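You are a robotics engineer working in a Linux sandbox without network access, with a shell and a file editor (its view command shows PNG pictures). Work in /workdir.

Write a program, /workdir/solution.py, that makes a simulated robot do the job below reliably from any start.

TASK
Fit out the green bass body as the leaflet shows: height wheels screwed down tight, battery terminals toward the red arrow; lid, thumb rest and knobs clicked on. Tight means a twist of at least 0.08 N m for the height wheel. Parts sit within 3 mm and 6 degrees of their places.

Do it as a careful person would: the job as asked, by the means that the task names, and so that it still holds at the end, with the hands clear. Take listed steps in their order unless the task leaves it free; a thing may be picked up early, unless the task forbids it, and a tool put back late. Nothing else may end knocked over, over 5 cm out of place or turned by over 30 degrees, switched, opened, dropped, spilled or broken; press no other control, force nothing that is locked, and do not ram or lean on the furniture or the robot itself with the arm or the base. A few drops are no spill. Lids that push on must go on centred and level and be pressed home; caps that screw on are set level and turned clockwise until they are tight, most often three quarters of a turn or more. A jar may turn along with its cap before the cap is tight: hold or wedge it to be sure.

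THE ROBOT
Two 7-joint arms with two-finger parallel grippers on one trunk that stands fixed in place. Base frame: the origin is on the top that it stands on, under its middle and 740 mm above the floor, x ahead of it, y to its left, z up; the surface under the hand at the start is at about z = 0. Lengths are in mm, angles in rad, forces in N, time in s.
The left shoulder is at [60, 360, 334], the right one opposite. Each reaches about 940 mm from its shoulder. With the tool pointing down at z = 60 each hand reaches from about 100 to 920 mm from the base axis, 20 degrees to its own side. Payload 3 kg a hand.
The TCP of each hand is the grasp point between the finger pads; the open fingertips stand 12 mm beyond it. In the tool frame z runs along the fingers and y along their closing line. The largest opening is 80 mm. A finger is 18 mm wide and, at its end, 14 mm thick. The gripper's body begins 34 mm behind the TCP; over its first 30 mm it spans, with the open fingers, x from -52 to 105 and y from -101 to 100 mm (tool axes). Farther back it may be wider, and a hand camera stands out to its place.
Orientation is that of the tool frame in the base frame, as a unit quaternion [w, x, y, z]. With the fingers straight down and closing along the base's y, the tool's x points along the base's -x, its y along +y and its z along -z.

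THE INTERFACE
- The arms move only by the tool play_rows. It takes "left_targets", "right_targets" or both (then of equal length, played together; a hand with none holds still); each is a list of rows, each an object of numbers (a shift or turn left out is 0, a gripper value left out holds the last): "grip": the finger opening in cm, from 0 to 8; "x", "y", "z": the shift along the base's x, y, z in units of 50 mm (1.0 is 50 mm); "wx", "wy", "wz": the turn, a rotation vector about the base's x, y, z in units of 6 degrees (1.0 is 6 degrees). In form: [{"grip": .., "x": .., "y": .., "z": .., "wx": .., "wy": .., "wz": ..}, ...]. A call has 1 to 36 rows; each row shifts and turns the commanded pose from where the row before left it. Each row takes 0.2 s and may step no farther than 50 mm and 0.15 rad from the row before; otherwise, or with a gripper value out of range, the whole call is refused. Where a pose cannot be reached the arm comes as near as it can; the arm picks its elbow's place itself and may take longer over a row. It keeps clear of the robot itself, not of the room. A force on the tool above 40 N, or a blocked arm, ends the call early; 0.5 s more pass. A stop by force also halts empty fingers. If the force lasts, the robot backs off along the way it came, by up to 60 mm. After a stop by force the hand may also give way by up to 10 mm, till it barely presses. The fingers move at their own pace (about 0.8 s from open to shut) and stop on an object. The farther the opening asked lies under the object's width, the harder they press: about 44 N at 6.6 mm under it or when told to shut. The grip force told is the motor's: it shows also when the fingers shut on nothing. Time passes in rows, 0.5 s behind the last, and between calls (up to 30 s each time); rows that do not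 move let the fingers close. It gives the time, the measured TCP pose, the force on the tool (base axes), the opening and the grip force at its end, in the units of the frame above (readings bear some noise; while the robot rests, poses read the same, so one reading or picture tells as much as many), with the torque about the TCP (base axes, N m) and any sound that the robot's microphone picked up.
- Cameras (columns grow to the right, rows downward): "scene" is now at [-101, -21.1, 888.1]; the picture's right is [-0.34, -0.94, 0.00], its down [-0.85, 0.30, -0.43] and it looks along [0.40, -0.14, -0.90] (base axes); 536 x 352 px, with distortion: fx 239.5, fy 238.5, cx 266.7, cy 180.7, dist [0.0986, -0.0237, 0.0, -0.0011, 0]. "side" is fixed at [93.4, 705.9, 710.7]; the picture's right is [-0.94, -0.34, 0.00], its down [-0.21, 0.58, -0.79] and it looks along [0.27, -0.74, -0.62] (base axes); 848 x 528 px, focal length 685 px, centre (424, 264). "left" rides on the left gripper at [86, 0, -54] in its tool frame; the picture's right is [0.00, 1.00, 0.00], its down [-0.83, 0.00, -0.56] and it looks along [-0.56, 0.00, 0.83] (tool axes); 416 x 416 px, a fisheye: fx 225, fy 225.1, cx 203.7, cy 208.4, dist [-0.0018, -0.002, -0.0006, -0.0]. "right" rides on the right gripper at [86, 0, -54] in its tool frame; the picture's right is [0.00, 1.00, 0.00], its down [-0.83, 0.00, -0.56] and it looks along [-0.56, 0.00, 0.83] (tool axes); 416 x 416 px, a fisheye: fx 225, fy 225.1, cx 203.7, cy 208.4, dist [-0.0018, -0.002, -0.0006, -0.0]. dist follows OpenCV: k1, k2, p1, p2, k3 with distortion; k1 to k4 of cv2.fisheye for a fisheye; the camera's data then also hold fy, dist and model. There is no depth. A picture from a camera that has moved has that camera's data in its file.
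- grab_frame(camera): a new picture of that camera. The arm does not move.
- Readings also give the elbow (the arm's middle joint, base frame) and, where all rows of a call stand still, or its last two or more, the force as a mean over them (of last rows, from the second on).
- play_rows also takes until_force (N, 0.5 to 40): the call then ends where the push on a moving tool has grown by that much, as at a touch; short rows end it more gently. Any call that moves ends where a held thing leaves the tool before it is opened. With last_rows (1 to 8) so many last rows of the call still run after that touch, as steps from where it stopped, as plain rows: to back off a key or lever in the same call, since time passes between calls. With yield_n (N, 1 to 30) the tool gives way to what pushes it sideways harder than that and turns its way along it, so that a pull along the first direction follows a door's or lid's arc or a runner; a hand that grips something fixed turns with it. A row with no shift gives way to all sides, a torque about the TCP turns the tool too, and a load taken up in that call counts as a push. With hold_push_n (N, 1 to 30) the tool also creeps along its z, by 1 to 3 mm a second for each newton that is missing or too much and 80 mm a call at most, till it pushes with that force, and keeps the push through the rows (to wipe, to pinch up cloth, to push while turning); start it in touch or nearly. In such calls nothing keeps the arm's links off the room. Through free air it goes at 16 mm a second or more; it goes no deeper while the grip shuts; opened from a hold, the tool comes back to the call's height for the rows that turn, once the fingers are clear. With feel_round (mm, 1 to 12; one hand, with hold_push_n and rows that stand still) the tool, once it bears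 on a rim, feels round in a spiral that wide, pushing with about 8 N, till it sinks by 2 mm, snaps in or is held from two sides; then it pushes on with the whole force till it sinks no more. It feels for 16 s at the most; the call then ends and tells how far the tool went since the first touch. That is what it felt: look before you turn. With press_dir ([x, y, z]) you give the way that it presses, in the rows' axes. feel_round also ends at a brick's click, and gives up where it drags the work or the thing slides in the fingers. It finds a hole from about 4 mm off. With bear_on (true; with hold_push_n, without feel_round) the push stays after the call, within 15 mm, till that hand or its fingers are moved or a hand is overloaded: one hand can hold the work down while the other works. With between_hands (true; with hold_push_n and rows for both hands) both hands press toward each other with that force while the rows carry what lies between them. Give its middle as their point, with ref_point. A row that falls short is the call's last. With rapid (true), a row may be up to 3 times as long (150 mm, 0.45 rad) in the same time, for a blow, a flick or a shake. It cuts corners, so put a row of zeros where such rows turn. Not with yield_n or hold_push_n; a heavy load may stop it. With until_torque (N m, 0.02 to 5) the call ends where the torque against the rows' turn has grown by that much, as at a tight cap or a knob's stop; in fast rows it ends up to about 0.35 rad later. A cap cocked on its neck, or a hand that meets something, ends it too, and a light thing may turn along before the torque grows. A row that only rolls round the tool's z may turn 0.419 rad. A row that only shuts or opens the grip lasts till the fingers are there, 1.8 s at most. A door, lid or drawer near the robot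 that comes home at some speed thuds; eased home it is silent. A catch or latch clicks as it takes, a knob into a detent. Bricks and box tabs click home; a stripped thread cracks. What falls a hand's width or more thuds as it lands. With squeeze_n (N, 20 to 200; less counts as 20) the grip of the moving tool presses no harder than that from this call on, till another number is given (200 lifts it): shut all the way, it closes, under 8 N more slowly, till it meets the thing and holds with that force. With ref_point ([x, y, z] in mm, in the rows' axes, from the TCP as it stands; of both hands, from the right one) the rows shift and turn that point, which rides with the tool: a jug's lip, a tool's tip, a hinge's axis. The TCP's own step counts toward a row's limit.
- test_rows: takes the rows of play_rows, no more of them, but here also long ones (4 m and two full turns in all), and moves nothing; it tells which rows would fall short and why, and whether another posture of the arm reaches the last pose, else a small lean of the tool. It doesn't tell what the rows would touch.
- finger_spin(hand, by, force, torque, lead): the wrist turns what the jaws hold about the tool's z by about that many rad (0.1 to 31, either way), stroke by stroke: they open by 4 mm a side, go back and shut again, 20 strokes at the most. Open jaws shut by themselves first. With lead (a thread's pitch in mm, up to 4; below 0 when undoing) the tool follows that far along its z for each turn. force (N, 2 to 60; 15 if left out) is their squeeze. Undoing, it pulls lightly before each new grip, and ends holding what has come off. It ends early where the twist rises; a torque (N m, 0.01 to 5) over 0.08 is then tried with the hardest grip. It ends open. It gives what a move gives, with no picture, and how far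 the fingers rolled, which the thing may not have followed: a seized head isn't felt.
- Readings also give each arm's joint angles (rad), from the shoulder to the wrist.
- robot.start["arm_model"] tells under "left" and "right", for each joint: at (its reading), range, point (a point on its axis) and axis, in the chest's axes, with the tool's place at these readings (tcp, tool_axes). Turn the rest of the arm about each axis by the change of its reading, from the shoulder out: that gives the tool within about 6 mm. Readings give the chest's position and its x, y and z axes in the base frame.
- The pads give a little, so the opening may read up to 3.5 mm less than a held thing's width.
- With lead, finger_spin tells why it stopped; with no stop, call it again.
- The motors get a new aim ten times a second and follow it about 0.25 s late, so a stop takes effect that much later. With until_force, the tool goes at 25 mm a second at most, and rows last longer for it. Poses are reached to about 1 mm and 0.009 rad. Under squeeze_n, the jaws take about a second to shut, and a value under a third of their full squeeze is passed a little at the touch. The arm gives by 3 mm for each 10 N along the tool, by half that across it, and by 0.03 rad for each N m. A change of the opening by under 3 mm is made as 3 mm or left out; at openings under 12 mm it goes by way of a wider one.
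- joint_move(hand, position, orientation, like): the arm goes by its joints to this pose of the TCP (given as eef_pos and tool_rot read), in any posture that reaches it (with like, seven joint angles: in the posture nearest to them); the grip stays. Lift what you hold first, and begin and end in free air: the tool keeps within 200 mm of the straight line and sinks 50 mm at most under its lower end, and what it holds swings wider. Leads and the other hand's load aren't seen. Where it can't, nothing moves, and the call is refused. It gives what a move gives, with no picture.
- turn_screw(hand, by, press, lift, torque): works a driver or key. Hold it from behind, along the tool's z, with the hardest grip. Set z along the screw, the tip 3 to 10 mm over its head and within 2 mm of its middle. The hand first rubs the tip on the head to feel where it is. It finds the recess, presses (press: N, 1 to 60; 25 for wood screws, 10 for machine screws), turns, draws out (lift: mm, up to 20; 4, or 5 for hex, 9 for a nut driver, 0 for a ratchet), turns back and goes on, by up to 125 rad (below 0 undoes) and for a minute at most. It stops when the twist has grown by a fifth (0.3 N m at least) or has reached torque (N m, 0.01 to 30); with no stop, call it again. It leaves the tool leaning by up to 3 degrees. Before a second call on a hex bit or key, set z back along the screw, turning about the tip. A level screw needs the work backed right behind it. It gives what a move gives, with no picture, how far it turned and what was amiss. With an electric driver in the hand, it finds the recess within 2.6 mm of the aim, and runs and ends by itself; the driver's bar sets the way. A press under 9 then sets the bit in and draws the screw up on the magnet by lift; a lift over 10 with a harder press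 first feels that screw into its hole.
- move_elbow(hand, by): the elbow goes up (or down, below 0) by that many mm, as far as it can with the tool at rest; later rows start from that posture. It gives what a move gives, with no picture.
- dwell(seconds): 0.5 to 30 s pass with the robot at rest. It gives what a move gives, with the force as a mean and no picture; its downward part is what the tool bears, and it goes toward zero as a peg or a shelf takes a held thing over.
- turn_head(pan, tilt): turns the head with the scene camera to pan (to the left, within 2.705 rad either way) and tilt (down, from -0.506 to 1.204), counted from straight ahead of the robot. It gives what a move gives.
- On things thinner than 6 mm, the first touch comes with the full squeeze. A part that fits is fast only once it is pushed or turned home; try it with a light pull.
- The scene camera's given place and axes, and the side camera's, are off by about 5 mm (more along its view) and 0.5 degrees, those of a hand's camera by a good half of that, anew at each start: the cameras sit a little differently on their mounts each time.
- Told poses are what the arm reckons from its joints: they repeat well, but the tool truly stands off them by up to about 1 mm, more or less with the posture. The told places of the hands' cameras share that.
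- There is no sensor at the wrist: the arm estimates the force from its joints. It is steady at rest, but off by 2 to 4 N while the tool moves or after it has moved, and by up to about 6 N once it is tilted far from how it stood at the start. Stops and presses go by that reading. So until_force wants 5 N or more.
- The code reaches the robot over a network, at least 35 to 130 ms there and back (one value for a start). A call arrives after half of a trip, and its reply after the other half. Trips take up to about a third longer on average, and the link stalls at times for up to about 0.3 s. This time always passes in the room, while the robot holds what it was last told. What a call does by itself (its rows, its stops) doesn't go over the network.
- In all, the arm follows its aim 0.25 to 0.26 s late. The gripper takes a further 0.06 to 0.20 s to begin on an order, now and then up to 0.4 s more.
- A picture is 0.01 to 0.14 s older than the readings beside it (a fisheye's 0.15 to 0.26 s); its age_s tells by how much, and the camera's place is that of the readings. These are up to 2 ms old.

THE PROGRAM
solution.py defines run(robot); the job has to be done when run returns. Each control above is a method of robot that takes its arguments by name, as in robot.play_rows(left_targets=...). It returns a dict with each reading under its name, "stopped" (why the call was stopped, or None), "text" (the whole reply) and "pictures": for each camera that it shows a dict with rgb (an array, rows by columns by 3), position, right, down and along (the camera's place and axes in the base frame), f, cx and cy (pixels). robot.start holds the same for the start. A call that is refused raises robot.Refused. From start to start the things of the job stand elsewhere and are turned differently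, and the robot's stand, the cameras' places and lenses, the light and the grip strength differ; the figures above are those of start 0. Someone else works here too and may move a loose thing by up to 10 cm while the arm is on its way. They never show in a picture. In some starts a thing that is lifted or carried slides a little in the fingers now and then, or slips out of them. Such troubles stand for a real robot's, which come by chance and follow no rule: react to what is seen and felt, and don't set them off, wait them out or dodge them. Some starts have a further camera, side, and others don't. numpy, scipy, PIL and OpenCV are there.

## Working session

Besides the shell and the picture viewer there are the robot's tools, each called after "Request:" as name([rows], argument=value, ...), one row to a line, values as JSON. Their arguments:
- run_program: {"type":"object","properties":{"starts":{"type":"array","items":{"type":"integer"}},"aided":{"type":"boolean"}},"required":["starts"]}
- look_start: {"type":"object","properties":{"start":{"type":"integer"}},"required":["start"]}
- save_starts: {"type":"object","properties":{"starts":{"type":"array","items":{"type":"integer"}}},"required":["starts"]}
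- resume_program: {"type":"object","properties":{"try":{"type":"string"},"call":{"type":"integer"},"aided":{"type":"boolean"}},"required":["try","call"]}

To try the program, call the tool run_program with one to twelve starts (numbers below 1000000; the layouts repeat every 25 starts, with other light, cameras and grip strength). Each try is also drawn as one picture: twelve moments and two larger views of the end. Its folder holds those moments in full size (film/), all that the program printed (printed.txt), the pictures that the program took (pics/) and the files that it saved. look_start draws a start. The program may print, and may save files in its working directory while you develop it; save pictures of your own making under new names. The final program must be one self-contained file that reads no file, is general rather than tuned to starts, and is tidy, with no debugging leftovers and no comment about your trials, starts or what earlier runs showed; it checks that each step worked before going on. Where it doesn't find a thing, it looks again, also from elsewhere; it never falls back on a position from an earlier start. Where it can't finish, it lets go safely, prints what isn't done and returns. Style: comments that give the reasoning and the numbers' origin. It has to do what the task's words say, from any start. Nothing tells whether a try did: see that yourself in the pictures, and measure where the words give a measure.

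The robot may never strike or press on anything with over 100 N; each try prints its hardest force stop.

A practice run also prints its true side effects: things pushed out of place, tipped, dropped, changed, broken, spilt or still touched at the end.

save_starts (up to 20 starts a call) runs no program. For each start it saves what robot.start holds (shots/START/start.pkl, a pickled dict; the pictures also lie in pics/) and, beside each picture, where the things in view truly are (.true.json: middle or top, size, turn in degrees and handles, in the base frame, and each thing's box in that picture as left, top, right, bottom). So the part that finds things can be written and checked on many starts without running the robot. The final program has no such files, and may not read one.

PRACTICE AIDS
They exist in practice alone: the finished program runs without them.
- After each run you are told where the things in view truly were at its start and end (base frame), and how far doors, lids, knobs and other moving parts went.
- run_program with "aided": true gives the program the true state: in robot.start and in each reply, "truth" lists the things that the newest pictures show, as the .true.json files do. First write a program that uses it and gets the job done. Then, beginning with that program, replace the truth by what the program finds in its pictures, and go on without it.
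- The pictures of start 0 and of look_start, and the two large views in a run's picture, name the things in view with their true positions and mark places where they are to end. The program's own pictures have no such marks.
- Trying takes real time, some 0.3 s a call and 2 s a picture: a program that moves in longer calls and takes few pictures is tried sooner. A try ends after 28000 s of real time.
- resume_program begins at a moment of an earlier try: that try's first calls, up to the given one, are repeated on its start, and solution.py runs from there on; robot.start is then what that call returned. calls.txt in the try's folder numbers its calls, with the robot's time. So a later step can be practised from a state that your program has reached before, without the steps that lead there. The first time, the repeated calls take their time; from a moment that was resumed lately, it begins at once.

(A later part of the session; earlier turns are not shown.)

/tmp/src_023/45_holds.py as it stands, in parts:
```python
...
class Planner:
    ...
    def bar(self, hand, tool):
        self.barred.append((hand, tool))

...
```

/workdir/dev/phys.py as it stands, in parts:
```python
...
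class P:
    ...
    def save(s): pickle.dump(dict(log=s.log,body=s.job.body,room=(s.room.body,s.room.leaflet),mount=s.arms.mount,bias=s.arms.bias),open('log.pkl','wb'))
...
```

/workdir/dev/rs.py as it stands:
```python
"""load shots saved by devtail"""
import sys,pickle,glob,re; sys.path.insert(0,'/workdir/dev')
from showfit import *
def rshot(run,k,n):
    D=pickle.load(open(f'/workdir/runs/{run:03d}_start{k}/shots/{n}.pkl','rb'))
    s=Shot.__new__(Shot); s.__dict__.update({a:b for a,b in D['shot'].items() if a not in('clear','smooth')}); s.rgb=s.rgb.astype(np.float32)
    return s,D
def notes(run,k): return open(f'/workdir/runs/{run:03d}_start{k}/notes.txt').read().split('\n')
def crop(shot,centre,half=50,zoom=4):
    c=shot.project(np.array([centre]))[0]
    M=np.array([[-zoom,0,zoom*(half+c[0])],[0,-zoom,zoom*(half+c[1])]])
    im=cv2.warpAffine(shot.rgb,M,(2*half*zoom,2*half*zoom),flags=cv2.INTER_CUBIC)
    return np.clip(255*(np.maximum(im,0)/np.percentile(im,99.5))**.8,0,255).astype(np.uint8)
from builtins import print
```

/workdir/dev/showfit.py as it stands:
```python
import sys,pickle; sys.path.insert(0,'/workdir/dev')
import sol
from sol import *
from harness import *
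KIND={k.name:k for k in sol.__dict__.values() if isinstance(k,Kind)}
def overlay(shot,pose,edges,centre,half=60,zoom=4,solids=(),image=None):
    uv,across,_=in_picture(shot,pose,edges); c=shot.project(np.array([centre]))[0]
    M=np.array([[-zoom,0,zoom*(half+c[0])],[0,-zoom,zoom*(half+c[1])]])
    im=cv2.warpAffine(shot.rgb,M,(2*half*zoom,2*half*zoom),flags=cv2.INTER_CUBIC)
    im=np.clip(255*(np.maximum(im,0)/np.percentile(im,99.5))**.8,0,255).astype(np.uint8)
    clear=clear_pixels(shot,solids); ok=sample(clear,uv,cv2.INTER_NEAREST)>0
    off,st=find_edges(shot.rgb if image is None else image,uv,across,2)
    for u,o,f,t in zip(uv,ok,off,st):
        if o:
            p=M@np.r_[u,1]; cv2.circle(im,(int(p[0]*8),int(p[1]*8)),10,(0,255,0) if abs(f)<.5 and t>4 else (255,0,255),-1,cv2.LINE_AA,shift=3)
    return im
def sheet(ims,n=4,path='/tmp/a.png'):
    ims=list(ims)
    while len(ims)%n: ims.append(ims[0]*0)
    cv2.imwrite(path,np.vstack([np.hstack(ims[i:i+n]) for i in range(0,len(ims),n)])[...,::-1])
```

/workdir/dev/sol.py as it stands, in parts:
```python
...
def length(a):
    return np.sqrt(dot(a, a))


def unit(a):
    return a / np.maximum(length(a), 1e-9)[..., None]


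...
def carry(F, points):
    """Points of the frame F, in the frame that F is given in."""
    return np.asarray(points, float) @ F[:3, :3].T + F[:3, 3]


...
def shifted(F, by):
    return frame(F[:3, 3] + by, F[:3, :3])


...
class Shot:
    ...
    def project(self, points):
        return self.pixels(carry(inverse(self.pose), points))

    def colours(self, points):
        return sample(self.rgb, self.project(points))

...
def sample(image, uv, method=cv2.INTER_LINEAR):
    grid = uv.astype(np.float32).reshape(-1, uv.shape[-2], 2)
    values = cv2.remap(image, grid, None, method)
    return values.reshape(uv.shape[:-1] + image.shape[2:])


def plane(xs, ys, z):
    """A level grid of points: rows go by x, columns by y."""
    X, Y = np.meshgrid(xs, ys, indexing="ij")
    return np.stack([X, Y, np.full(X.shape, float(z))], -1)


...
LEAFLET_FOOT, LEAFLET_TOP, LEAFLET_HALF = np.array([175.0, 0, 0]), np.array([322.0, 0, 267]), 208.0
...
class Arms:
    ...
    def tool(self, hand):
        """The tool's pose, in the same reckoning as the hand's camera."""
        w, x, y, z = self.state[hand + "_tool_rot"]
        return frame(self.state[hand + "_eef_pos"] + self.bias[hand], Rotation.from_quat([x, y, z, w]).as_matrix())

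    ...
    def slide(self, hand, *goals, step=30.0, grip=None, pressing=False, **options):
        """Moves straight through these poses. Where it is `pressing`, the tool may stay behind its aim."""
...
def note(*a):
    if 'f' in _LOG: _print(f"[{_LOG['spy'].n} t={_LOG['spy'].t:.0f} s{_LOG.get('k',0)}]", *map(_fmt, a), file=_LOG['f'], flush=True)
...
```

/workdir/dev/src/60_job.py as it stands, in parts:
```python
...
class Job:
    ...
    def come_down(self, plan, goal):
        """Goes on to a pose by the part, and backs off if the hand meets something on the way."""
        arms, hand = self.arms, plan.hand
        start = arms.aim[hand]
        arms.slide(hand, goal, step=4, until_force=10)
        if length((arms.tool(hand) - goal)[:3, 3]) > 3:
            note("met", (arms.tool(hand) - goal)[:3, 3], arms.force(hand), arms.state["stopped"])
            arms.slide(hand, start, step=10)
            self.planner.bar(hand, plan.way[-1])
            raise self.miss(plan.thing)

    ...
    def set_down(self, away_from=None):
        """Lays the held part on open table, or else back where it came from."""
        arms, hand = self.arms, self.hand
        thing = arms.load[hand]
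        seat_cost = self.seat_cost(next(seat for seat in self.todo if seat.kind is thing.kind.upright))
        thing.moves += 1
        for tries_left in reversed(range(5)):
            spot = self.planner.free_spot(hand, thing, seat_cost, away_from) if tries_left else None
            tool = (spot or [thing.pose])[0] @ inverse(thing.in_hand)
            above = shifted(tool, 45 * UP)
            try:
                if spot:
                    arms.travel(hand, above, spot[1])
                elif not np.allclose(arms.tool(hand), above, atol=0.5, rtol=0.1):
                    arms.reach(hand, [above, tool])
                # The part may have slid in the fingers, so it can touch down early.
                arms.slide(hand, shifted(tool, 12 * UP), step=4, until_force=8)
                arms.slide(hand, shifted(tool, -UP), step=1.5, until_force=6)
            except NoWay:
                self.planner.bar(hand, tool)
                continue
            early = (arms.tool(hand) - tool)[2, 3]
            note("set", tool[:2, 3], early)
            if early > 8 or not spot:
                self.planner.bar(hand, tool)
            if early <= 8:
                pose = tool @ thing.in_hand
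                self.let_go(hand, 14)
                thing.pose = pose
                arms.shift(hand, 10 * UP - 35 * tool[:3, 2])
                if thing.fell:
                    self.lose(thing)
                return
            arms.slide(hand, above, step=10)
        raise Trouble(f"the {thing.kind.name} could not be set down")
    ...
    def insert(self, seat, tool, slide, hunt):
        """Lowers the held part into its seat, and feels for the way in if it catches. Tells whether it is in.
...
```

```bash
cd /workdir/dev; cat src/40_move.py
```

```text
# ---------------------------------------------------------------- moving

TRAVEL = 34.0  # nothing on a travelling hand goes lower: the tallest loose part is 20 mm high
SELF_GAP = 4.0  # the spheres over the links are generous, so little more is asked between them
ARM_GAP = 30.0  # the robot refuses poses that bring one arm much closer than this to the other
HOP = 0.8  # rad; joint_move picks its own way, which is the straight one over a short hop
SWAY = 0.07  # rad; it refuses a hop that tips a loaded hand by much more on the way
COARSE_HAND = np.array([(0, y, z, 22) for y in (-78, 0, 78) for z in (-58, -130)] + [(93, 0, -66, 21)], float)


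def upright_posture(hand, bearing, radius, height):
    """The posture with the elbow straight up that holds the tool at this place round the arm's base."""
    place = SHOULDER[hand] * [1, 1, 0] + turn("z", bearing) @ [radius, 0, height]
    choice = postures(hand, tool_at(place, bearing))
    return choice[(np.abs(choice[:, 2]) + np.abs(choice[:, 4])).argmin()]


# An idle arm waits high up over its own side. The right one has a wall beside it, so it points ahead.
PARKED = {"left": upright_posture("left", 35, 330, 340), "right": upright_posture("right", 0, 330, 340)}


def sway(hand, start, end):
    """How far the tool tips on the straight way between two postures, beyond what its ends make it."""
    along = arm_shape(hand, np.linspace(start, end, 15))[0][:, :3, 2]
    return length(along - unit(np.linspace(along[0], along[-1], 15))).max()


def arm_spheres(hand, joints):
    """Centres and radii of spheres over a whole arm and its hand."""
    tools, centres = arm_shape(hand, joints)
    shell = np.array([(0, y, -70, 48) for y in (-65, 0, 65)]
                     + [(93, 0, -66, 25), (0, 0, -140, 60), (0, 35, -10, 32), (0, -35, -10, 32)], float)
    return np.vstack([centres[0], carry(tools[0], shell[:, :3])]), np.r_[ARM_RADII, shell[:, 3]]


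class Arms:
    """Moves the arms clear of the room, in postures of its own choosing."""

    def __init__(self, robot, room):
        self.robot, self.room, self.state = robot, room, robot.start
        self.mount = {hand: MOUNT for hand in HANDS}
        self.bias = {hand: np.zeros(3) for hand in HANDS}
        self.load = {hand: None for hand in HANDS}
        self.held_at = {}  # the opening that each hand took its load with
        self.snaps = 0  # how many have been heard
        self.wood = {}  # the table's tint in each hand's camera
        self.trail = {hand: [] for hand in HANDS}  # the last postures, which always offer a way back
        # Each move lands some 0.3 mm off its aim, by chance. Rows are therefore counted from the
        # last aim: counted from the reading, they would carry that error on into the next move.
        self.aim = {hand: self.tool(hand) for hand in HANDS}

    def joints(self, hand):
        return np.array(self.state[hand + "_joint angles"])

    def opening(self, hand):
        return self.state[hand + "_gripper_width"]

    def force(self, hand):
        return np.array(self.state.get(hand + "_mean force", self.state[hand + "_wrist_force"]))

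    def tool(self, hand):
        """The tool's pose, in the same reckoning as the hand's camera."""
        w, x, y, z = self.state[hand + "_tool_rot"]
        return frame(self.state[hand + "_eef_pos"] + self.bias[hand], Rotation.from_quat([x, y, z, w]).as_matrix())

    def call(self, name, **arguments):
        try:
            self.state = getattr(self.robot, name)(**arguments)
        except self.robot.Refused as why:
            raise NoWay(f"{name} was refused: {why}") from why
        self.snaps += any("snap" in line for line in self.state["text"].split("\n") if line.startswith("heard"))
        return self.state

    def look(self, camera):
        # A fisheye's picture is up to 0.26 s old, and the arm sways for a moment after a move.
        self.call("dwell", seconds=0.6)
        picture = self.robot.grab_frame(camera=camera)["pictures"][camera]
        if camera not in HANDS:
            return Shot(picture)
        shot = Shot(picture, camera, self.opening(camera))
        shot.pose = shot.tool @ self.mount[camera]
        shot.links, shot.wood = self.links(camera, self.joints(camera)), self.wood.get(camera)
        if self.load[camera] is not None:
            shot.screens = [carry(shot.tool @ self.load[camera].in_hand, self.load[camera].kind.corners)]
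        drift = (shot.tool - self.tool(camera))[:3, 3]
        self.bias[camera], self.aim[camera] = self.bias[camera] + drift, shifted(self.aim[camera], drift)
        return shot

    # -- clearance

    def outline(self, hand, opening=None):
        """Spheres over a hand and what it holds, in the tool frame."""
        spheres = hand_spheres(self.opening(hand) if opening is None else opening)
        load = self.load[hand]
        return spheres if load is None else np.vstack([spheres, load.spheres()])

    def gaps(self, hand, joints, outline, other=None):
        """For rows of joint angles: the least distances from the room and from the robot itself."""
        tools, links = arm_shape(hand, joints)
        shell = carry_all(tools, outline[:, :3])
        points, radii = np.concatenate([links[:, 2:], shell], 1), np.r_[ARM_RADII[2:], outline[:, 3]]
        room = (self.room.furniture_gap(points) - radii).min(1)
        low, low_radii = points[:, 3:], radii[3:]
        own = (self.room.stand_gap(low) - low_radii).min(1)
        low, low_radii = points[:, LOWER_ARM.start - 2:], radii[LOWER_ARM.start - 2:]
        for k in range(3):
            own = np.minimum(own, (length(low - links[:, k, None]) - low_radii - ARM_RADII[k]).min(1))
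        centres, sizes = arm_spheres(OTHER[hand], self.joints(OTHER[hand]) if other is None else other)
        apart = (cdist(points.reshape(-1, 3), centres) - sizes).min(1).reshape(len(points), -1)
        own = np.minimum(own, (apart - radii).min(1) - ARM_GAP)
        return room, own, shell

    def strain(self, hand, joints):
        """How poor postures are: elbow swung aside, joints near their ends, links near things."""
        room, own, _ = self.gaps(hand, joints, COARSE_HAND, PARKED[OTHER[hand]])
        slack = np.minimum(joints - JOINT_MIN, JOINT_MAX - joints)
        cost = (joints[:, 2] ** 2 + 0.12 * joints[:, 4] ** 2 + 60 * (np.maximum(0.16 - slack, 0) ** 2).sum(1)
                + (np.maximum(30 - room, 0) / 15) ** 2 + (np.maximum(35 - own, 0) / 15) ** 2)
        return np.where((room > 1) & (own > SELF_GAP), cost, np.inf)

    def posture(self, hand, tools, near=None):
        """The cost and the angles of the best posture at tools[0] that leads on through the rest."""
        cost, later = None, None
        for tool in reversed(tools):
            joints = postures(hand, tool)
            joints = joints[np.abs(joints[:, 2]) < 1.9]
            if not len(joints):
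                return np.inf, None
            own = self.strain(hand, joints) / len(tools)
            if later is not None:
                apart = np.abs(joints[:, None] - later[None]).max(-1)
                own = own + np.where(apart < 0.9, cost + apart ** 2, np.inf).min(1)
            cost, later = own, joints
        if near is not None:
            cost = cost + 0.35 * np.abs(later - near).max(1)
        return cost.min(), later[cost.argmin()]

    def way_is_clear(self, hand, start, end, care):
        """Whether the straight way between two postures keeps its distance, times `care`, from everything."""
        way = np.linspace(start, end, int(np.abs(end - start).max() / 0.04) + 3)
        outline = self.outline(hand)
        room, own, shell = self.gaps(hand, way, outline)
        low = np.minimum(shell[..., 2] - TRAVEL + 8, self.room.fittings_gap(shell))
        low = (low - outline[:, 3]).min(1)
        # Next to an end that is itself close to something, no more is asked than that end has.
        moved = np.abs(way - start).max(1), np.abs(way - end).max(1)
        for gap, wanted in ((room, 20), (own, 22), (low, 8)):
            need = np.minimum(care * wanted, np.minimum(gap[0] + 15 * care * moved[0], gap[-1] + 15 * care * moved[1]) - 2)
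            if (gap < need).any():
                return False
        return True

    def waypoints(self, hand, start, end):
        """Postures to pass through: above both ends and the way between them, and on an arc round the arm's base."""
        found, bearings = list(self.trail[hand]), []

        def add(tool, near):
            choice = postures(hand, tool)
            if len(choice):
                found.append(choice[np.abs(choice - near).max(1).argmin()])

        for joints in (start, end):
            tool = arm_shape(hand, joints)[0][0]
            out = (tool[:3, 3] - SHOULDER[hand]) * [1, 1, 0]
            home = unit(out) * (420 - length(out))
            bearings.append(np.arctan2(out[1], out[0]))
            for by in (25 * UP, 60 * UP, 150 * UP, 60 * UP + 0.3 * home, 90 * UP + 0.7 * home, -70 * tool[:3, 2]):
                add(shifted(tool, by), joints)
        for joints in np.linspace(start, end, 6)[1:-1]:
            tool = arm_shape(hand, joints)[0][0]
            out = unit((tool[:3, 3] - SHOULDER[hand]) * [1, 1, 0])
            for height, far in product((75, 130), (-40, 0, 50)):
                add(tool_at(tool[:3, 3] * [1, 1, 0] + height * UP + far * out, yaw_of(tool)), joints)
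        for bearing in (bearings[0], np.mean(bearings), bearings[1]):
            for radius, height in ((340, 130), (460, 130), (400, 220), (360, 360)):
                upright = upright_posture(hand, np.degrees(bearing), radius, height)
                for last in (start[6], (start[6] + end[6]) / 2, end[6]):
                    found.append(np.r_[upright[:6], last])
        found = np.array(found)
        room, own, _ = self.gaps(hand, found, self.outline(hand))
        return found[(room > 8) & (own > 8)]

    def route(self, hand, end, refused=()):
        """The quickest clear chain of postures to `end`. Ways are checked only once they are wanted."""
        start = self.joints(hand)
        if not refused and self.way_is_clear(hand, start, end, 1):
            return [end]
        nodes = np.vstack([start, end, self.waypoints(hand, start, end)])
        apart = np.abs(nodes[:, None] - nodes[None])
        for care in (1, 0.4):
            # A joint_move takes 0.8 s and 1.3 s more for each rad of the joint that goes farthest.
            seconds, checked = 0.8 + 1.3 * apart.max(-1) + 0.3 * apart[..., :6].sum(-1), set()
            for here, there in refused:
                seconds[np.ix_(*(np.abs(nodes - joints).max(1) < 0.1 for joints in (here, there)))] = 0
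            for _ in range(400):
                _, before = dijkstra(seconds, indices=0, return_predecessors=True)
                if before[1] < 0:
                    break
                chain = [1]
                while chain[0]:
                    chain.insert(0, before[chain[0]])
                for a, b in zip(chain, chain[1:]):
                    if (a, b) not in checked and not self.way_is_clear(hand, nodes[a], nodes[b], care):
                        seconds[a, b] = seconds[b, a] = 0
                        break
                    checked.add((a, b))
                else:
                    return list(nodes[chain[1:]])
        raise NoWay(f"no clear way for the {hand} arm")

    def has_route(self, hand, end):
        try:
            return bool(self.route(hand, end))
        except NoWay:
            return False

    # -- moves

    def hop(self, hand, tool, like):
        x, y, z, w = Rotation.from_matrix(tool[:3, :3]).as_quat().tolist()
        reply = self.call("joint_move", hand=hand, position=(tool[:3, 3] - self.bias[hand]).tolist(),
                          orientation=[w, x, y, z], like=like.tolist())
        self.aim[hand] = self.tool(hand) if reply["stopped"] else tool
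        self.check(hand, reply)

    def travel(self, hand, tool, joints):
        """Goes to a tool pose through free air, and arrives in the given posture."""
        refused = []
        chain = self.route(hand, joints)
        while chain:
            start, end = self.joints(hand), chain.pop(0)
            self.trail[hand] = self.trail[hand][-7:] + [start]
            # The sway of a hop goes with the square of its length.
            count = max(np.abs(end - start)[:6].max() / HOP,
                        0 if self.load[hand] is None else np.sqrt(sway(hand, start, end) / SWAY))
            try:
                for like in np.linspace(start, end, int(count) + 2)[1:-1]:
                    self.hop(hand, arm_shape(hand, like)[0][0], like)
                self.hop(hand, arm_shape(hand, end)[0][0] if chain else tool, end)
            except NoWay:
                refused.append((self.joints(hand), end))
                if len(refused) > 3:
                    raise
                chain = self.route(hand, joints, refused)

    def check(self, hand, reply, touch_expected=False):
        """Raises the trouble, if any, that a move's reply tells of."""
        if self.load[hand] is not None and not self.holds(hand):
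            raise Trouble(f"the {self.load[hand].kind.name} slipped out of the {hand} hand")
        if reply["stopped"] and not touch_expected:
            raise Trouble(f"the {hand} arm was stopped: {reply['stopped']}")

    def holds(self, hand):
        """Whether the jaws are still as far apart as when they took their load."""
        return abs(self.opening(hand) - self.held_at[hand]) < 2.5 and "left the" not in (self.state["stopped"] or "")

    def reach(self, hand, tools):
        """Travels to tools[0], in a posture that leads on through the others."""
        cost, joints = self.posture(hand, tools, self.joints(hand))
        if not np.isfinite(cost):
            raise NoWay(f"the {hand} arm has no posture for that place")
        self.travel(hand, tools[0], joints)

    def park(self, hand):
        """Takes an arm out of the other's way and out of the head's view."""
        if np.abs(self.joints(hand) - PARKED[hand])[:6].max() > 0.1:
            joints = np.r_[PARKED[hand][:6], np.clip(self.joints(hand)[6], -2.6, 1.0)]
            self.travel(hand, arm_shape(hand, joints)[0][0], joints)

    def rows(self, hand, goals, step, grip=None):
        """Rows for straight moves through these poses, none longer than `step` mm or 0.12 rad."""
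        rows, jaws = [], {} if grip is None else {"grip": float(np.clip(grip, 0, 80)) / 10}
        for start, goal in zip([self.aim[hand], *goals], goals):
            shift = goal[:3, 3] - start[:3, 3]
            twist = Rotation.from_matrix(goal[:3, :3] @ start[:3, :3].T).as_rotvec()
            count = int(max(1, np.ceil(length(shift) / step), np.ceil(length(twist) / 0.12)))
            # The robot rounds each row to 0.1 mm. Rounding the stations instead keeps that from adding up.
            for part in np.diff(np.round(np.outer(np.arange(count + 1) / count, shift), 1), axis=0):
                values = np.r_[part / 50, twist / np.radians(6) / count].tolist()
                rows.append(dict(zip(("x", "y", "z", "wx", "wy", "wz"), values), **jaws))
        return rows

    def slide(self, hand, *goals, step=30.0, grip=None, pressing=False, **options):
        """Moves straight through these poses. Where it is `pressing`, the tool may stay behind its aim."""
        start, rows = self.aim[hand], self.rows(hand, goals, step, grip)
        for first in range(0, len(rows), 36):
            reply = self.call("play_rows", **{hand + "_targets": rows[first:first + 36]}, **options)
            if reply["stopped"]:
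                break
        short = (self.tool(hand) - goals[-1])[:3, 3]
        if "row's line" in (reply["stopped"] or ""):
            way = unit((goals[-1] - start)[:3, 3])
            self.aim[hand] = shifted(goals[-1], way * dot(short, way))
        elif reply["stopped"] or length(short) > 4 and not (pressing or options):
            note("RESYNC", short)
            self.aim[hand] = self.tool(hand)
        else:
            self.aim[hand] = goals[-1]
        self.check(hand, reply, touch_expected=pressing or bool(options))

    def shift(self, hand, by, step=15.0, **options):
        self.slide(hand, shifted(self.aim[hand], by), step=step, **options)

    def grip(self, hand, opening, **options):
        """Moves the jaws. Where a fingertip bears on something, that may stop them; the arm has then given way."""
        for _ in range(2):
            if not self.call("play_rows", **{hand + "_targets": [{"grip": float(np.clip(opening, 0, 80)) / 10}]}, **options)["stopped"]:
                return
            self.aim[hand] = self.tool(hand)

    def can_follow(self, hand, tools):
        """Whether the robot itself expects to get through these poses, one after the other."""
        rows = self.rows(hand, tools, 20)[:36]
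        return "would fall short" not in self.robot.test_rows(**{hand + "_targets": rows})["text"]

    def can_reach(self, hand, tool):
        """Whether the robot knows of any posture at this pose that keeps clear of its own body."""
        return "no clear posture" not in self.robot.test_rows(**{hand + "_targets": self.rows(hand, [tool], 1000)})["text"]

    def links(self, hand, joints):
        """Spheres over all of the robot that may come into this hand's picture."""
        centres, radii = arm_spheres(OTHER[hand], self.joints(OTHER[hand]))
        return np.vstack([centres, arm_shape(hand, joints)[1][0, :-3]]), np.r_[radii, ARM_RADII[:-3]]
```

```bash
cd /workdir/dev; python3 - <<'E'
from rs import *
from PIL import Image
ims=[]
for k,ns in ((128,(27,28)),(130,(29,30))):
    for n in ns:
        s,D=rshot(24,k,n); ims.append(np.clip(s.rgb,0,255).astype(np.uint8))
Image.fromarray(np.vstack([np.hstack(ims[:2]),np.hstack(ims[2:])])).save('/tmp/a.png')
E
grep -h "drag \[" ../runs/024_start*/notes.txt | cut -c1-120; grep -h "dragged" ../runs/024_start*/notes.txt | cut -c1-100;  sed -n '125p' ../runs/024_start128/spy.txt | cut -c200-700
```

```text
[188 t=266 s39] plan pickup [ 624. -600.] right drag [-55.   0.   0.] cost 3.5 yaw -30 lean 20 open 0
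[289 t=516 s51] plan height wheel [132. 273.] left drag [ 39. -39.   0.] cost 4.9 yaw -90 lean -50 open 80
[191 t=269 s37] plan pickup [ 595. -402.] right drag [-27. -48.   0.] cost 4.3 yaw -60 lean -20 open 80
[279 t=506 s48] plan height wheel [ 61. -55.] right drag [ 28. -48.   0.] cost 5.5 yaw -15 lean -50 open 80
[375 t=542 s80] plan pickup [ 672. -287.] right drag [-55.   0.   0.] cost 3.5 yaw -15 lean 20 open 0
[662 t=1168 s121] plan thumb rest [691. 386.] left drag [-27.  48.   0.] cost 4.6 yaw -0 lean 20 open 80
[678 t=1189 s123] plan thumb rest [686. 397.] left drag [-39.  39.   0.] cost 4.4 yaw -0 lean 20 open 80
[692 t=1205 s125] plan thumb rest [685. 401.] left drag [-39.  39.   0.] cost 4.4 yaw -0 lean 20 open 80
[713 t=1231 s129] plan thumb rest [687. 404.] left drag [-39.  39.   0.] cost 4.8 yaw 15 lean 20 open 80
[728 t=1251 s131] plan thumb rest [682. 412.] left drag [-39.  39.   0.] cost 4.4 yaw 15 lean 20 open 80
[742 t=1267 s133] plan thumb rest [679. 419.] left drag [-39.  39.   0.] cost 4.4 yaw 15 lean 20 open 80
[886 t=1445 s150] plan lid [ 124. -187.] right drag [ 9. 34.  0.] cost 4.7 yaw 30 lean -50 open 0
[116 t=183 s26] plan pad [ 608. -467.] right drag [-28. -48.   0.] cost 4.6 yaw -15 lean 20 open 80
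[129 t=200 s27] plan pad [ 608. -467.] right drag [-28. -48.   0.] cost 4.4 yaw -0 lean 20 open 80
[207 t=297 s38] plan pickup [  85. -483.] right drag [ 14. -53.   0.] cost 4.4 yaw -60 lean -50 open 0
[319 t=572 s50] plan height wheel [170. 354.] left drag [53. 14.  0.] cost 4.6 yaw -30 lean -50 open 80
[741 t=1188 s111] plan black knob [603. 139.] right drag [-39.  39.   0.] cost 7.9 yaw 165 lean -50 open 80
[122 t=192 s28] plan pad [ 145. -250.] right drag [47. 28.  0.] cost 4.0 yaw 31 lean -50 open 0
[141 t=215 s30] plan pad [ 149. -247.] left drag [47. 28.  0.] cost 4.3 yaw -149 lean 20 open 0
[149 t=224 s31] plan pad [ 148. -247.] left drag [47. 28.  0.] cost 4.2 yaw -134 lean 20 open 0
[156 t=228 s31] plan pad [ 148. -247.] left drag [47. 28.  0.] cost 4.4 yaw -119 lean 20 open 80
[126 t=184 s28] plan pad [ 193. -224.] right drag [34. -9.  0.] cost 5.7 yaw 90 lean -35 open 80
[257 t=480 s46] plan height wheel [102. -17.] right drag [27. 48.  0.] cost 6.1 yaw -30 lean -20 open 80
[430 t=800 s72] plan saddle [604.  89.] left drag [-14.  53.   0.] cost 4.5 yaw -60 lean 28 open 0
[484 t=890 s84] plan battery [ 163. -446.] right drag [ 48. -27.   0.] cost 4.6 yaw -45 lean -50 open 80
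[299 t=655 s50] plan bridge [633. 257.] left drag [-48.  27.   0.] cost 3.8 yaw -15 lean 20 open 0
[457 t=830 s73] plan saddle [175. 280.] right drag [ 48. -27.   0.] cost 4.8 yaw 105 lean 20 open 80
[592 t=984 s90] plan battery [  49. -215.] left drag [-0. 55.  0.] cost 4.9 yaw -90 lean 20 open 80
[387 t=766 s61] plan saddle [560. 117.] right drag [-14.  53.   0.] cost 5.4 yaw -105 lean 28 open 80
[451 t=842 s69] plan saddle [613. 151.] left drag [-48.  27.   0.] cost 5.8 yaw 0 lean 28 open 80
[201 t=285 s41] dragged [-55.     0.32   0.  ] [-55.08  -0.54  -0.02]
[304 t=536 s53] dragged [ 38.66 -39.12   0.  ] [ 37.93 -39.07  -0.  ]
[205 t=290 s39] dragged [-27.39 -47.69   0.  ] [-25.44 -45.46  -0.  ]
[293 t=524 s50] dragged [ 27.61 -47.57   0.  ] [ 27.34 -46.45  -0.  ]
[388 t=561 s82] dragged [-55.     0.19   0.  ] [-50.88   0.09  -0.02]
[676 t=1189 s123] dragged [-27.34  47.73   0.  ] [-3.67 11.6   0.  ]
[690 t=1205 s125] dragged [-38.76  39.02   0.  ] [-2.2   4.85 -0.01]
[726 t=1251 s131] dragged [-38.76  39.02   0.  ] [-4.63  7.95  0.  ]
[740 t=1267 s133] dragged [-38.76  39.02   0.  ] [-3.73  7.04 -0.  ]
[754 t=1284 s135] dragged [-38.76  39.02   0.  ] [-7.41 12.2  -0.  ]
[899 t=1465 s152] dragged [ 9.18 33.78  0.  ] [ 6.97 28.89  0.  ]
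[221 t=319 s40] dragged [ 14.09 -53.17   0.  ] [ 14.41 -52.76   0.  ]
[331 t=588 s52] dragged [53.13 14.22  0.  ] [53.02 14.35 -0.  ]
[756 t=1208 s113] dragged [-38.88  38.9    0.  ] [-38.35  38.43  -0.  ]
[136 t=211 s30] dragged [47.36 27.96  0.  ] [3.24 1.95 0.  ]
[168 t=248 s33] dragged [47.36 27.96  0.  ] [37.39 22.37  0.01]
[139 t=272 s30] dragged [33.77 -9.2   0.  ] [24.38 -7.12  0.  ]
[271 t=499 s48] dragged [27.45 47.66  0.  ] [26.94 46.23  0.  ]
[443 t=818 s74] dragged [-14.3   53.11   0.  ] [-14.29  52.98   0.  ]
[498 t=910 s86] dragged [ 47.64 -27.48   0.  ] [ 47.08 -27.04   0.  ]
[313 t=674 s52] dragged [-47.65  27.46   0.  ] [-37.24  22.55   0.  ]
[471 t=850 s75] dragged [ 47.65 -27.46   0.  ] [ 46.99 -27.72  -0.  ]
[606 t=1005 s92] dragged [-0.04 55.    0.  ] [ 0.09 56.03  0.  ]
[401 t=785 s63] dragged [-14.4   53.08   0.  ] [-14.6   52.99  -0.  ]
[464 t=859 s71] dragged [-47.71  27.36   0.  ] [-47.32  26.08  -0.  ]
.712] | stops so far: 1, the hardest at 40 N | stopped in row 9 (right hand): the force on the tool passed its limit at 40 N (the readings are from after the stop); the commanded pose is now the measured one
```

View /tmp/a.png

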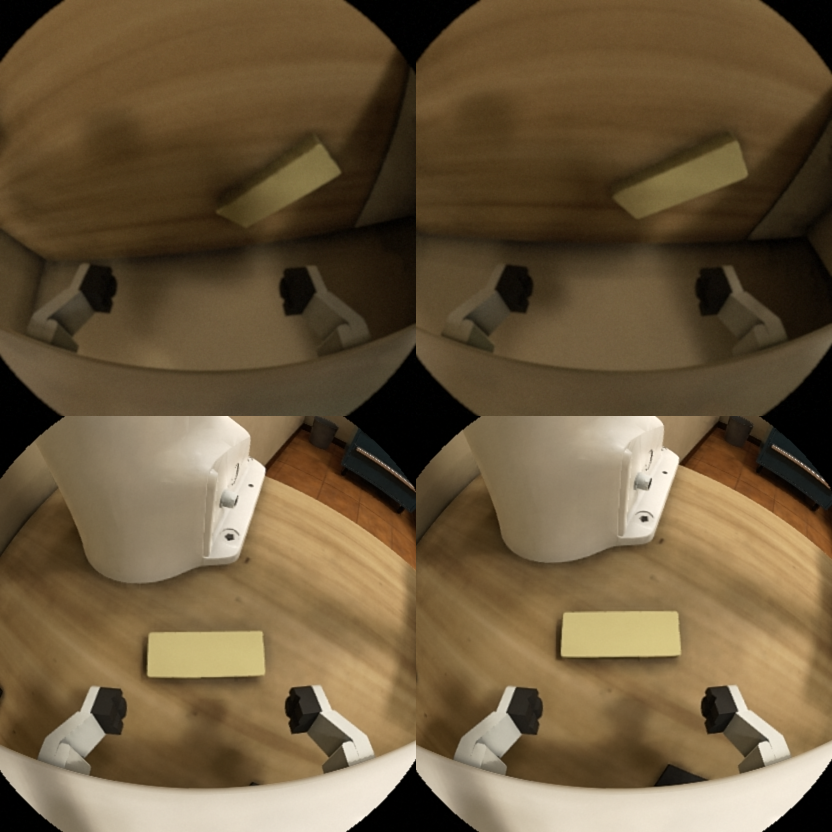

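```bash
cd /workdir/dev; python3 - <<'E'
from rs import *
from PIL import Image
tops,leafs=[],[]
for k in range(125,137):
    best=None; bl=None
    for n in range(2,26):
        s,D=rshot(24,k,n)
        if D['body'] is None: continue
        b=D['body']
        if getattr(s,'tool',None) is not None and n<15:
            P=carry(b,plane(np.arange(150,50,-0.6),np.arange(170,10,-0.6),45)); c=(sample(s.clear,s.project(P),cv2.INTER_NEAREST)>0).mean()-length(s.eye-P.mean((0,1)))/2000
            if best is None or c>best[0]: best=(c,s.colours(P))
    tops.append(best[1][:,:]*220/np.percentile(best[1],99.5))
    f=glob.glob(f'/workdir/runs/024_start{k}/pics/*scene*.png'); s,D=rshot(24,k,2); s3,D3=rshot(24,k,20)
    mid=D3['leaflet'].mean(); up=np.linspace(1,0,110)[:,None,None]; ys=np.linspace(210,-210,267)+mid
    P=carry(D3['body'],LEAFLET_FOOT+up*(LEAFLET_TOP-LEAFLET_FOOT)+ys[:,None]*np.array([0,1,0])); leafs.append(s.colours(P))
rows=[np.hstack([np.vstack([tops[i],leafs[i]]) for i in range(r*4,r*4+4)]) for r in range(3)]
Image.fromarray(np.clip(np.vstack(rows),0,255).astype(np.uint8)).save('/tmp/a.png')
E
```

```text
(no output)
```

View /tmp/a.png

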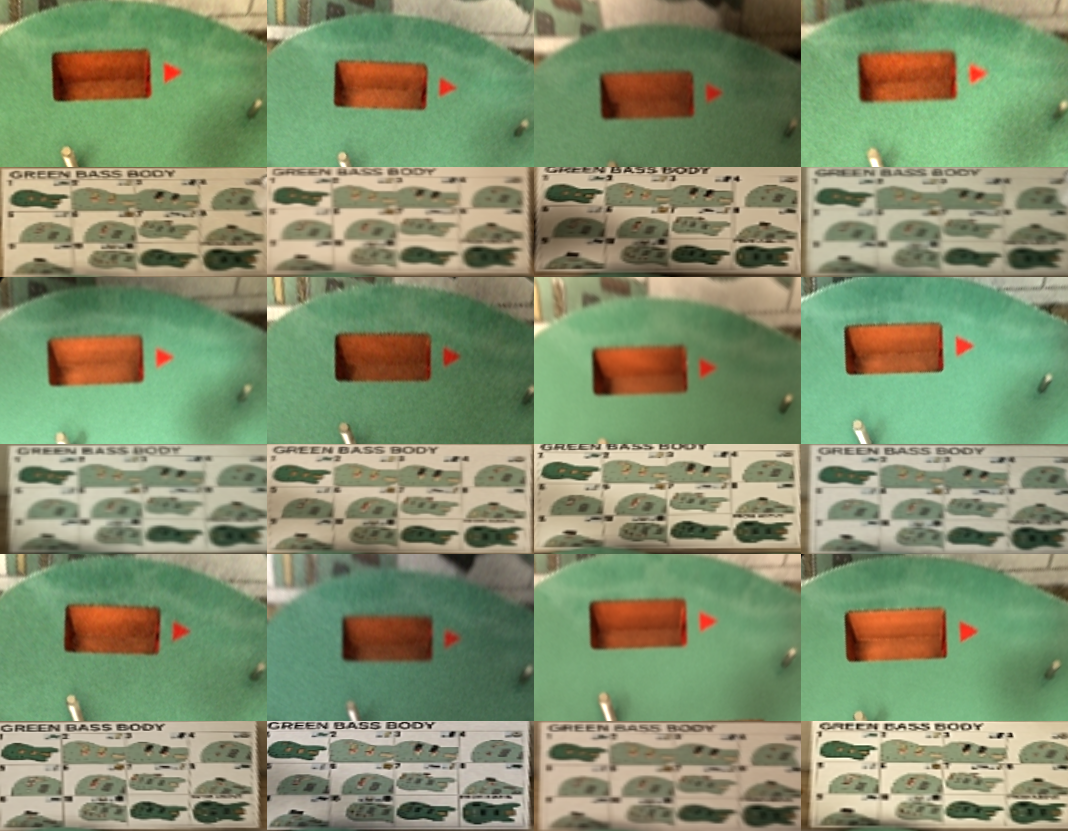

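```bash
cd /workdir/dev; python3 - <<'E'
import sys; sys.path.insert(0,'/tmp'); from ed import *
sub('60_job.py','''        arms.slide(hand, goal, step=4, until_force=10)
''','''        # The fingertips end within 2 mm of the table, so the last rows are short.
        back = unit((start - goal)[:3, 3])
        arms.slide(hand, *(shifted(goal, left * back) for left in (3, 2, 1, 0)), step=4, until_force=10)
''')
sub('60_job.py','''        thing.moves += 1
        for tries_left''','''        thing.moves, early = thing.moves + 1, 0.0
        for tries_left''')
sub('60_job.py','''            early = (arms.tool(hand) - tool)[2, 3]
            note("set", tool[:2, 3], early)
            if early > 8 or not spot:
                self.planner.bar(hand, tool)
            if early <= 8:
''','''            # Much too early, it has met something; but not twice at the same height.
            before, early = early, (arms.tool(hand) - tool)[2, 3]
            down = early < 8 or abs(early - before) < 1.5
            note("set", tool[:2, 3], early)
            if not (down and spot):
                self.planner.bar(hand, tool)
            if down:
''')
E
sed -n 175,260p src/45_holds.py
```

```text
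                if key in known:
                    continue
                known.add(key)
                strain, joints = arms.posture(hand, way, arms.joints(hand))
                # The far hand is used only where it is clearly the better one.
                total = cost + strain + self.doubt(hand, way[-1]) + 0.4 * ((thing.place[1] > 0) != (hand == "left"))
                if total < (best.cost if best else np.inf):
                    total += extra(hand, hold)
                    if total < (best.cost if best else np.inf):
                        best = Plan(total, thing, hold, hand, joints)
        return best

    def freedom(self, thing, by):
        """How far a part would be from furniture and robot after these shifts, up to a hand's half length."""
        points = thing.footprint()[None] + by[:, None]
        return np.minimum(np.minimum(self.room.furniture_gap(points), self.room.stand_gap(points) - 10).min(1), 105)

    def choose_drag(self, thing, but=()):
        """The best plan to drag a part toward open table, or None."""
        room = self.room
        shifts = np.array([turn("z", way + yaw_of(room.body))[:, 0] * far for way in range(0, 360, 15) for far in (20, 35, 55)])
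        gain = self.freedom(thing, shifts) - self.freedom(thing, np.zeros((1, 3)))
        path = thing.footprint() + shifts[:, None, None] * np.linspace(0.15, 1, 7)[:, None, None]
        near = room.things_gap(path, (thing, *but)).min((1, 2))
        free = room.open_table(thing.place + shifts) & (near > 2) & (gain > 8)
        order = [k for k in np.argsort(-(gain + np.minimum(near, 15))) if free[k]][:8]
        drags = {}

        def best_drag(hand, hold):
            tool = thing.pose @ hold.way[-1]
            for k in order:
                stations = np.array([shifted(tool, shifts[k] * part) for part in (0.33, 0.66, 1)])
                if (slack(room, stations, hold.opening, Thing(thing.kind, shifted(thing.pose, -200 * UP)), (thing, *but)).min() > 0
                        and np.isfinite(self.arms.posture(hand, [tool, stations[-1]])[0])):
                    drags[hand, hold] = shifts[k]
                    return (55 - gain[k]) / 30
            return np.inf

        plan = self.choose(thing, presses(thing, yaw_of(room.body)), best_drag, but) if order else None
        if plan:
            plan.drag = drags[plan.hand, plan.hold]
        return plan

    def free_spot(self, hand, thing, extra, away_from=None):
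        """The best place on open table to set a held part down at, so that it can then be taken in a proper way.

        Gives the part's pose there and the posture for the tool above it, or None."""
        room, arms, kind = self.room, self.arms, thing.kind
        proper = [hold for hold in proper_holds(kind) if hold.cost == 0]
        cells = carry(room.body, plane(np.arange(-260, 300, 20.0), np.arange(-540, 560, 20.0), 0)).reshape(-1, 3)
        spare = np.minimum.reduce([room.things_gap(cells) - 15, room.furniture_gap(cells) - 35, room.stand_gap(cells) - 100])
        spare = np.minimum(spare, 85) - (kind.size[0] + kind.size[1]) / 4
        # An arm works at ease from 335 to 735 mm off its own axis.
        stretch = {other: np.maximum(np.abs(length((cells - SHOULDER[other])[:, :2]) - 535) - 200, 0) for other in HANDS}
        usable = room.open_table(cells) & (spare > 0) & (stretch[hand] < 120)
        if away_from is not None:
            usable &= length(cells - away_from.place) > 140
        later = np.min([stretch[other] + 20 * min(8, *(extra(other, hold) for hold in proper)) for other in HANDS], 0)
        promise = length(cells - arms.tool(hand)[:3, 3]) / 15 - np.minimum(spare, 35) + stretch[hand] + later
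        heading, tried, least, best = yaw_of(arms.tool(hand) @ thing.in_hand), [], np.inf, None
        for cell in cells[usable][np.argsort(promise[usable])]:
            if least < 2.5 + len(tried) / 10 or len(tried) > 80:
                break
            if tried and length(cell - np.array(tried)).min() < 35:
                continue
            tried.append(cell)
            for swing in (0, 30, -30, 60, -60, 90, -90, 120, -120, 150, -150, 180):
                there = Thing(kind, lying(*cell, heading + swing))
                tool = there.pose @ inverse(thing.in_hand)
                if (slack(room, tool[None], arms.opening(hand) + 14, there)[0] < 2
                        or room.things_gap(there.footprint()).min() < 8):
                    continue
                cost, joints = arms.posture(hand, [shifted(tool, 45 * UP), tool], arms.joints(hand))
                cost += self.doubt(hand, tool)
                if cost > min(5, least - 1):
                    continue
                plan = self.choose(there, proper, extra)
                cost += plan.cost if plan else 10
                if cost < least and arms.has_route(hand, joints):
                    least, best = cost, (there.pose, joints)
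                if least < 2.5 or kind.round:
                    break
        return best
```

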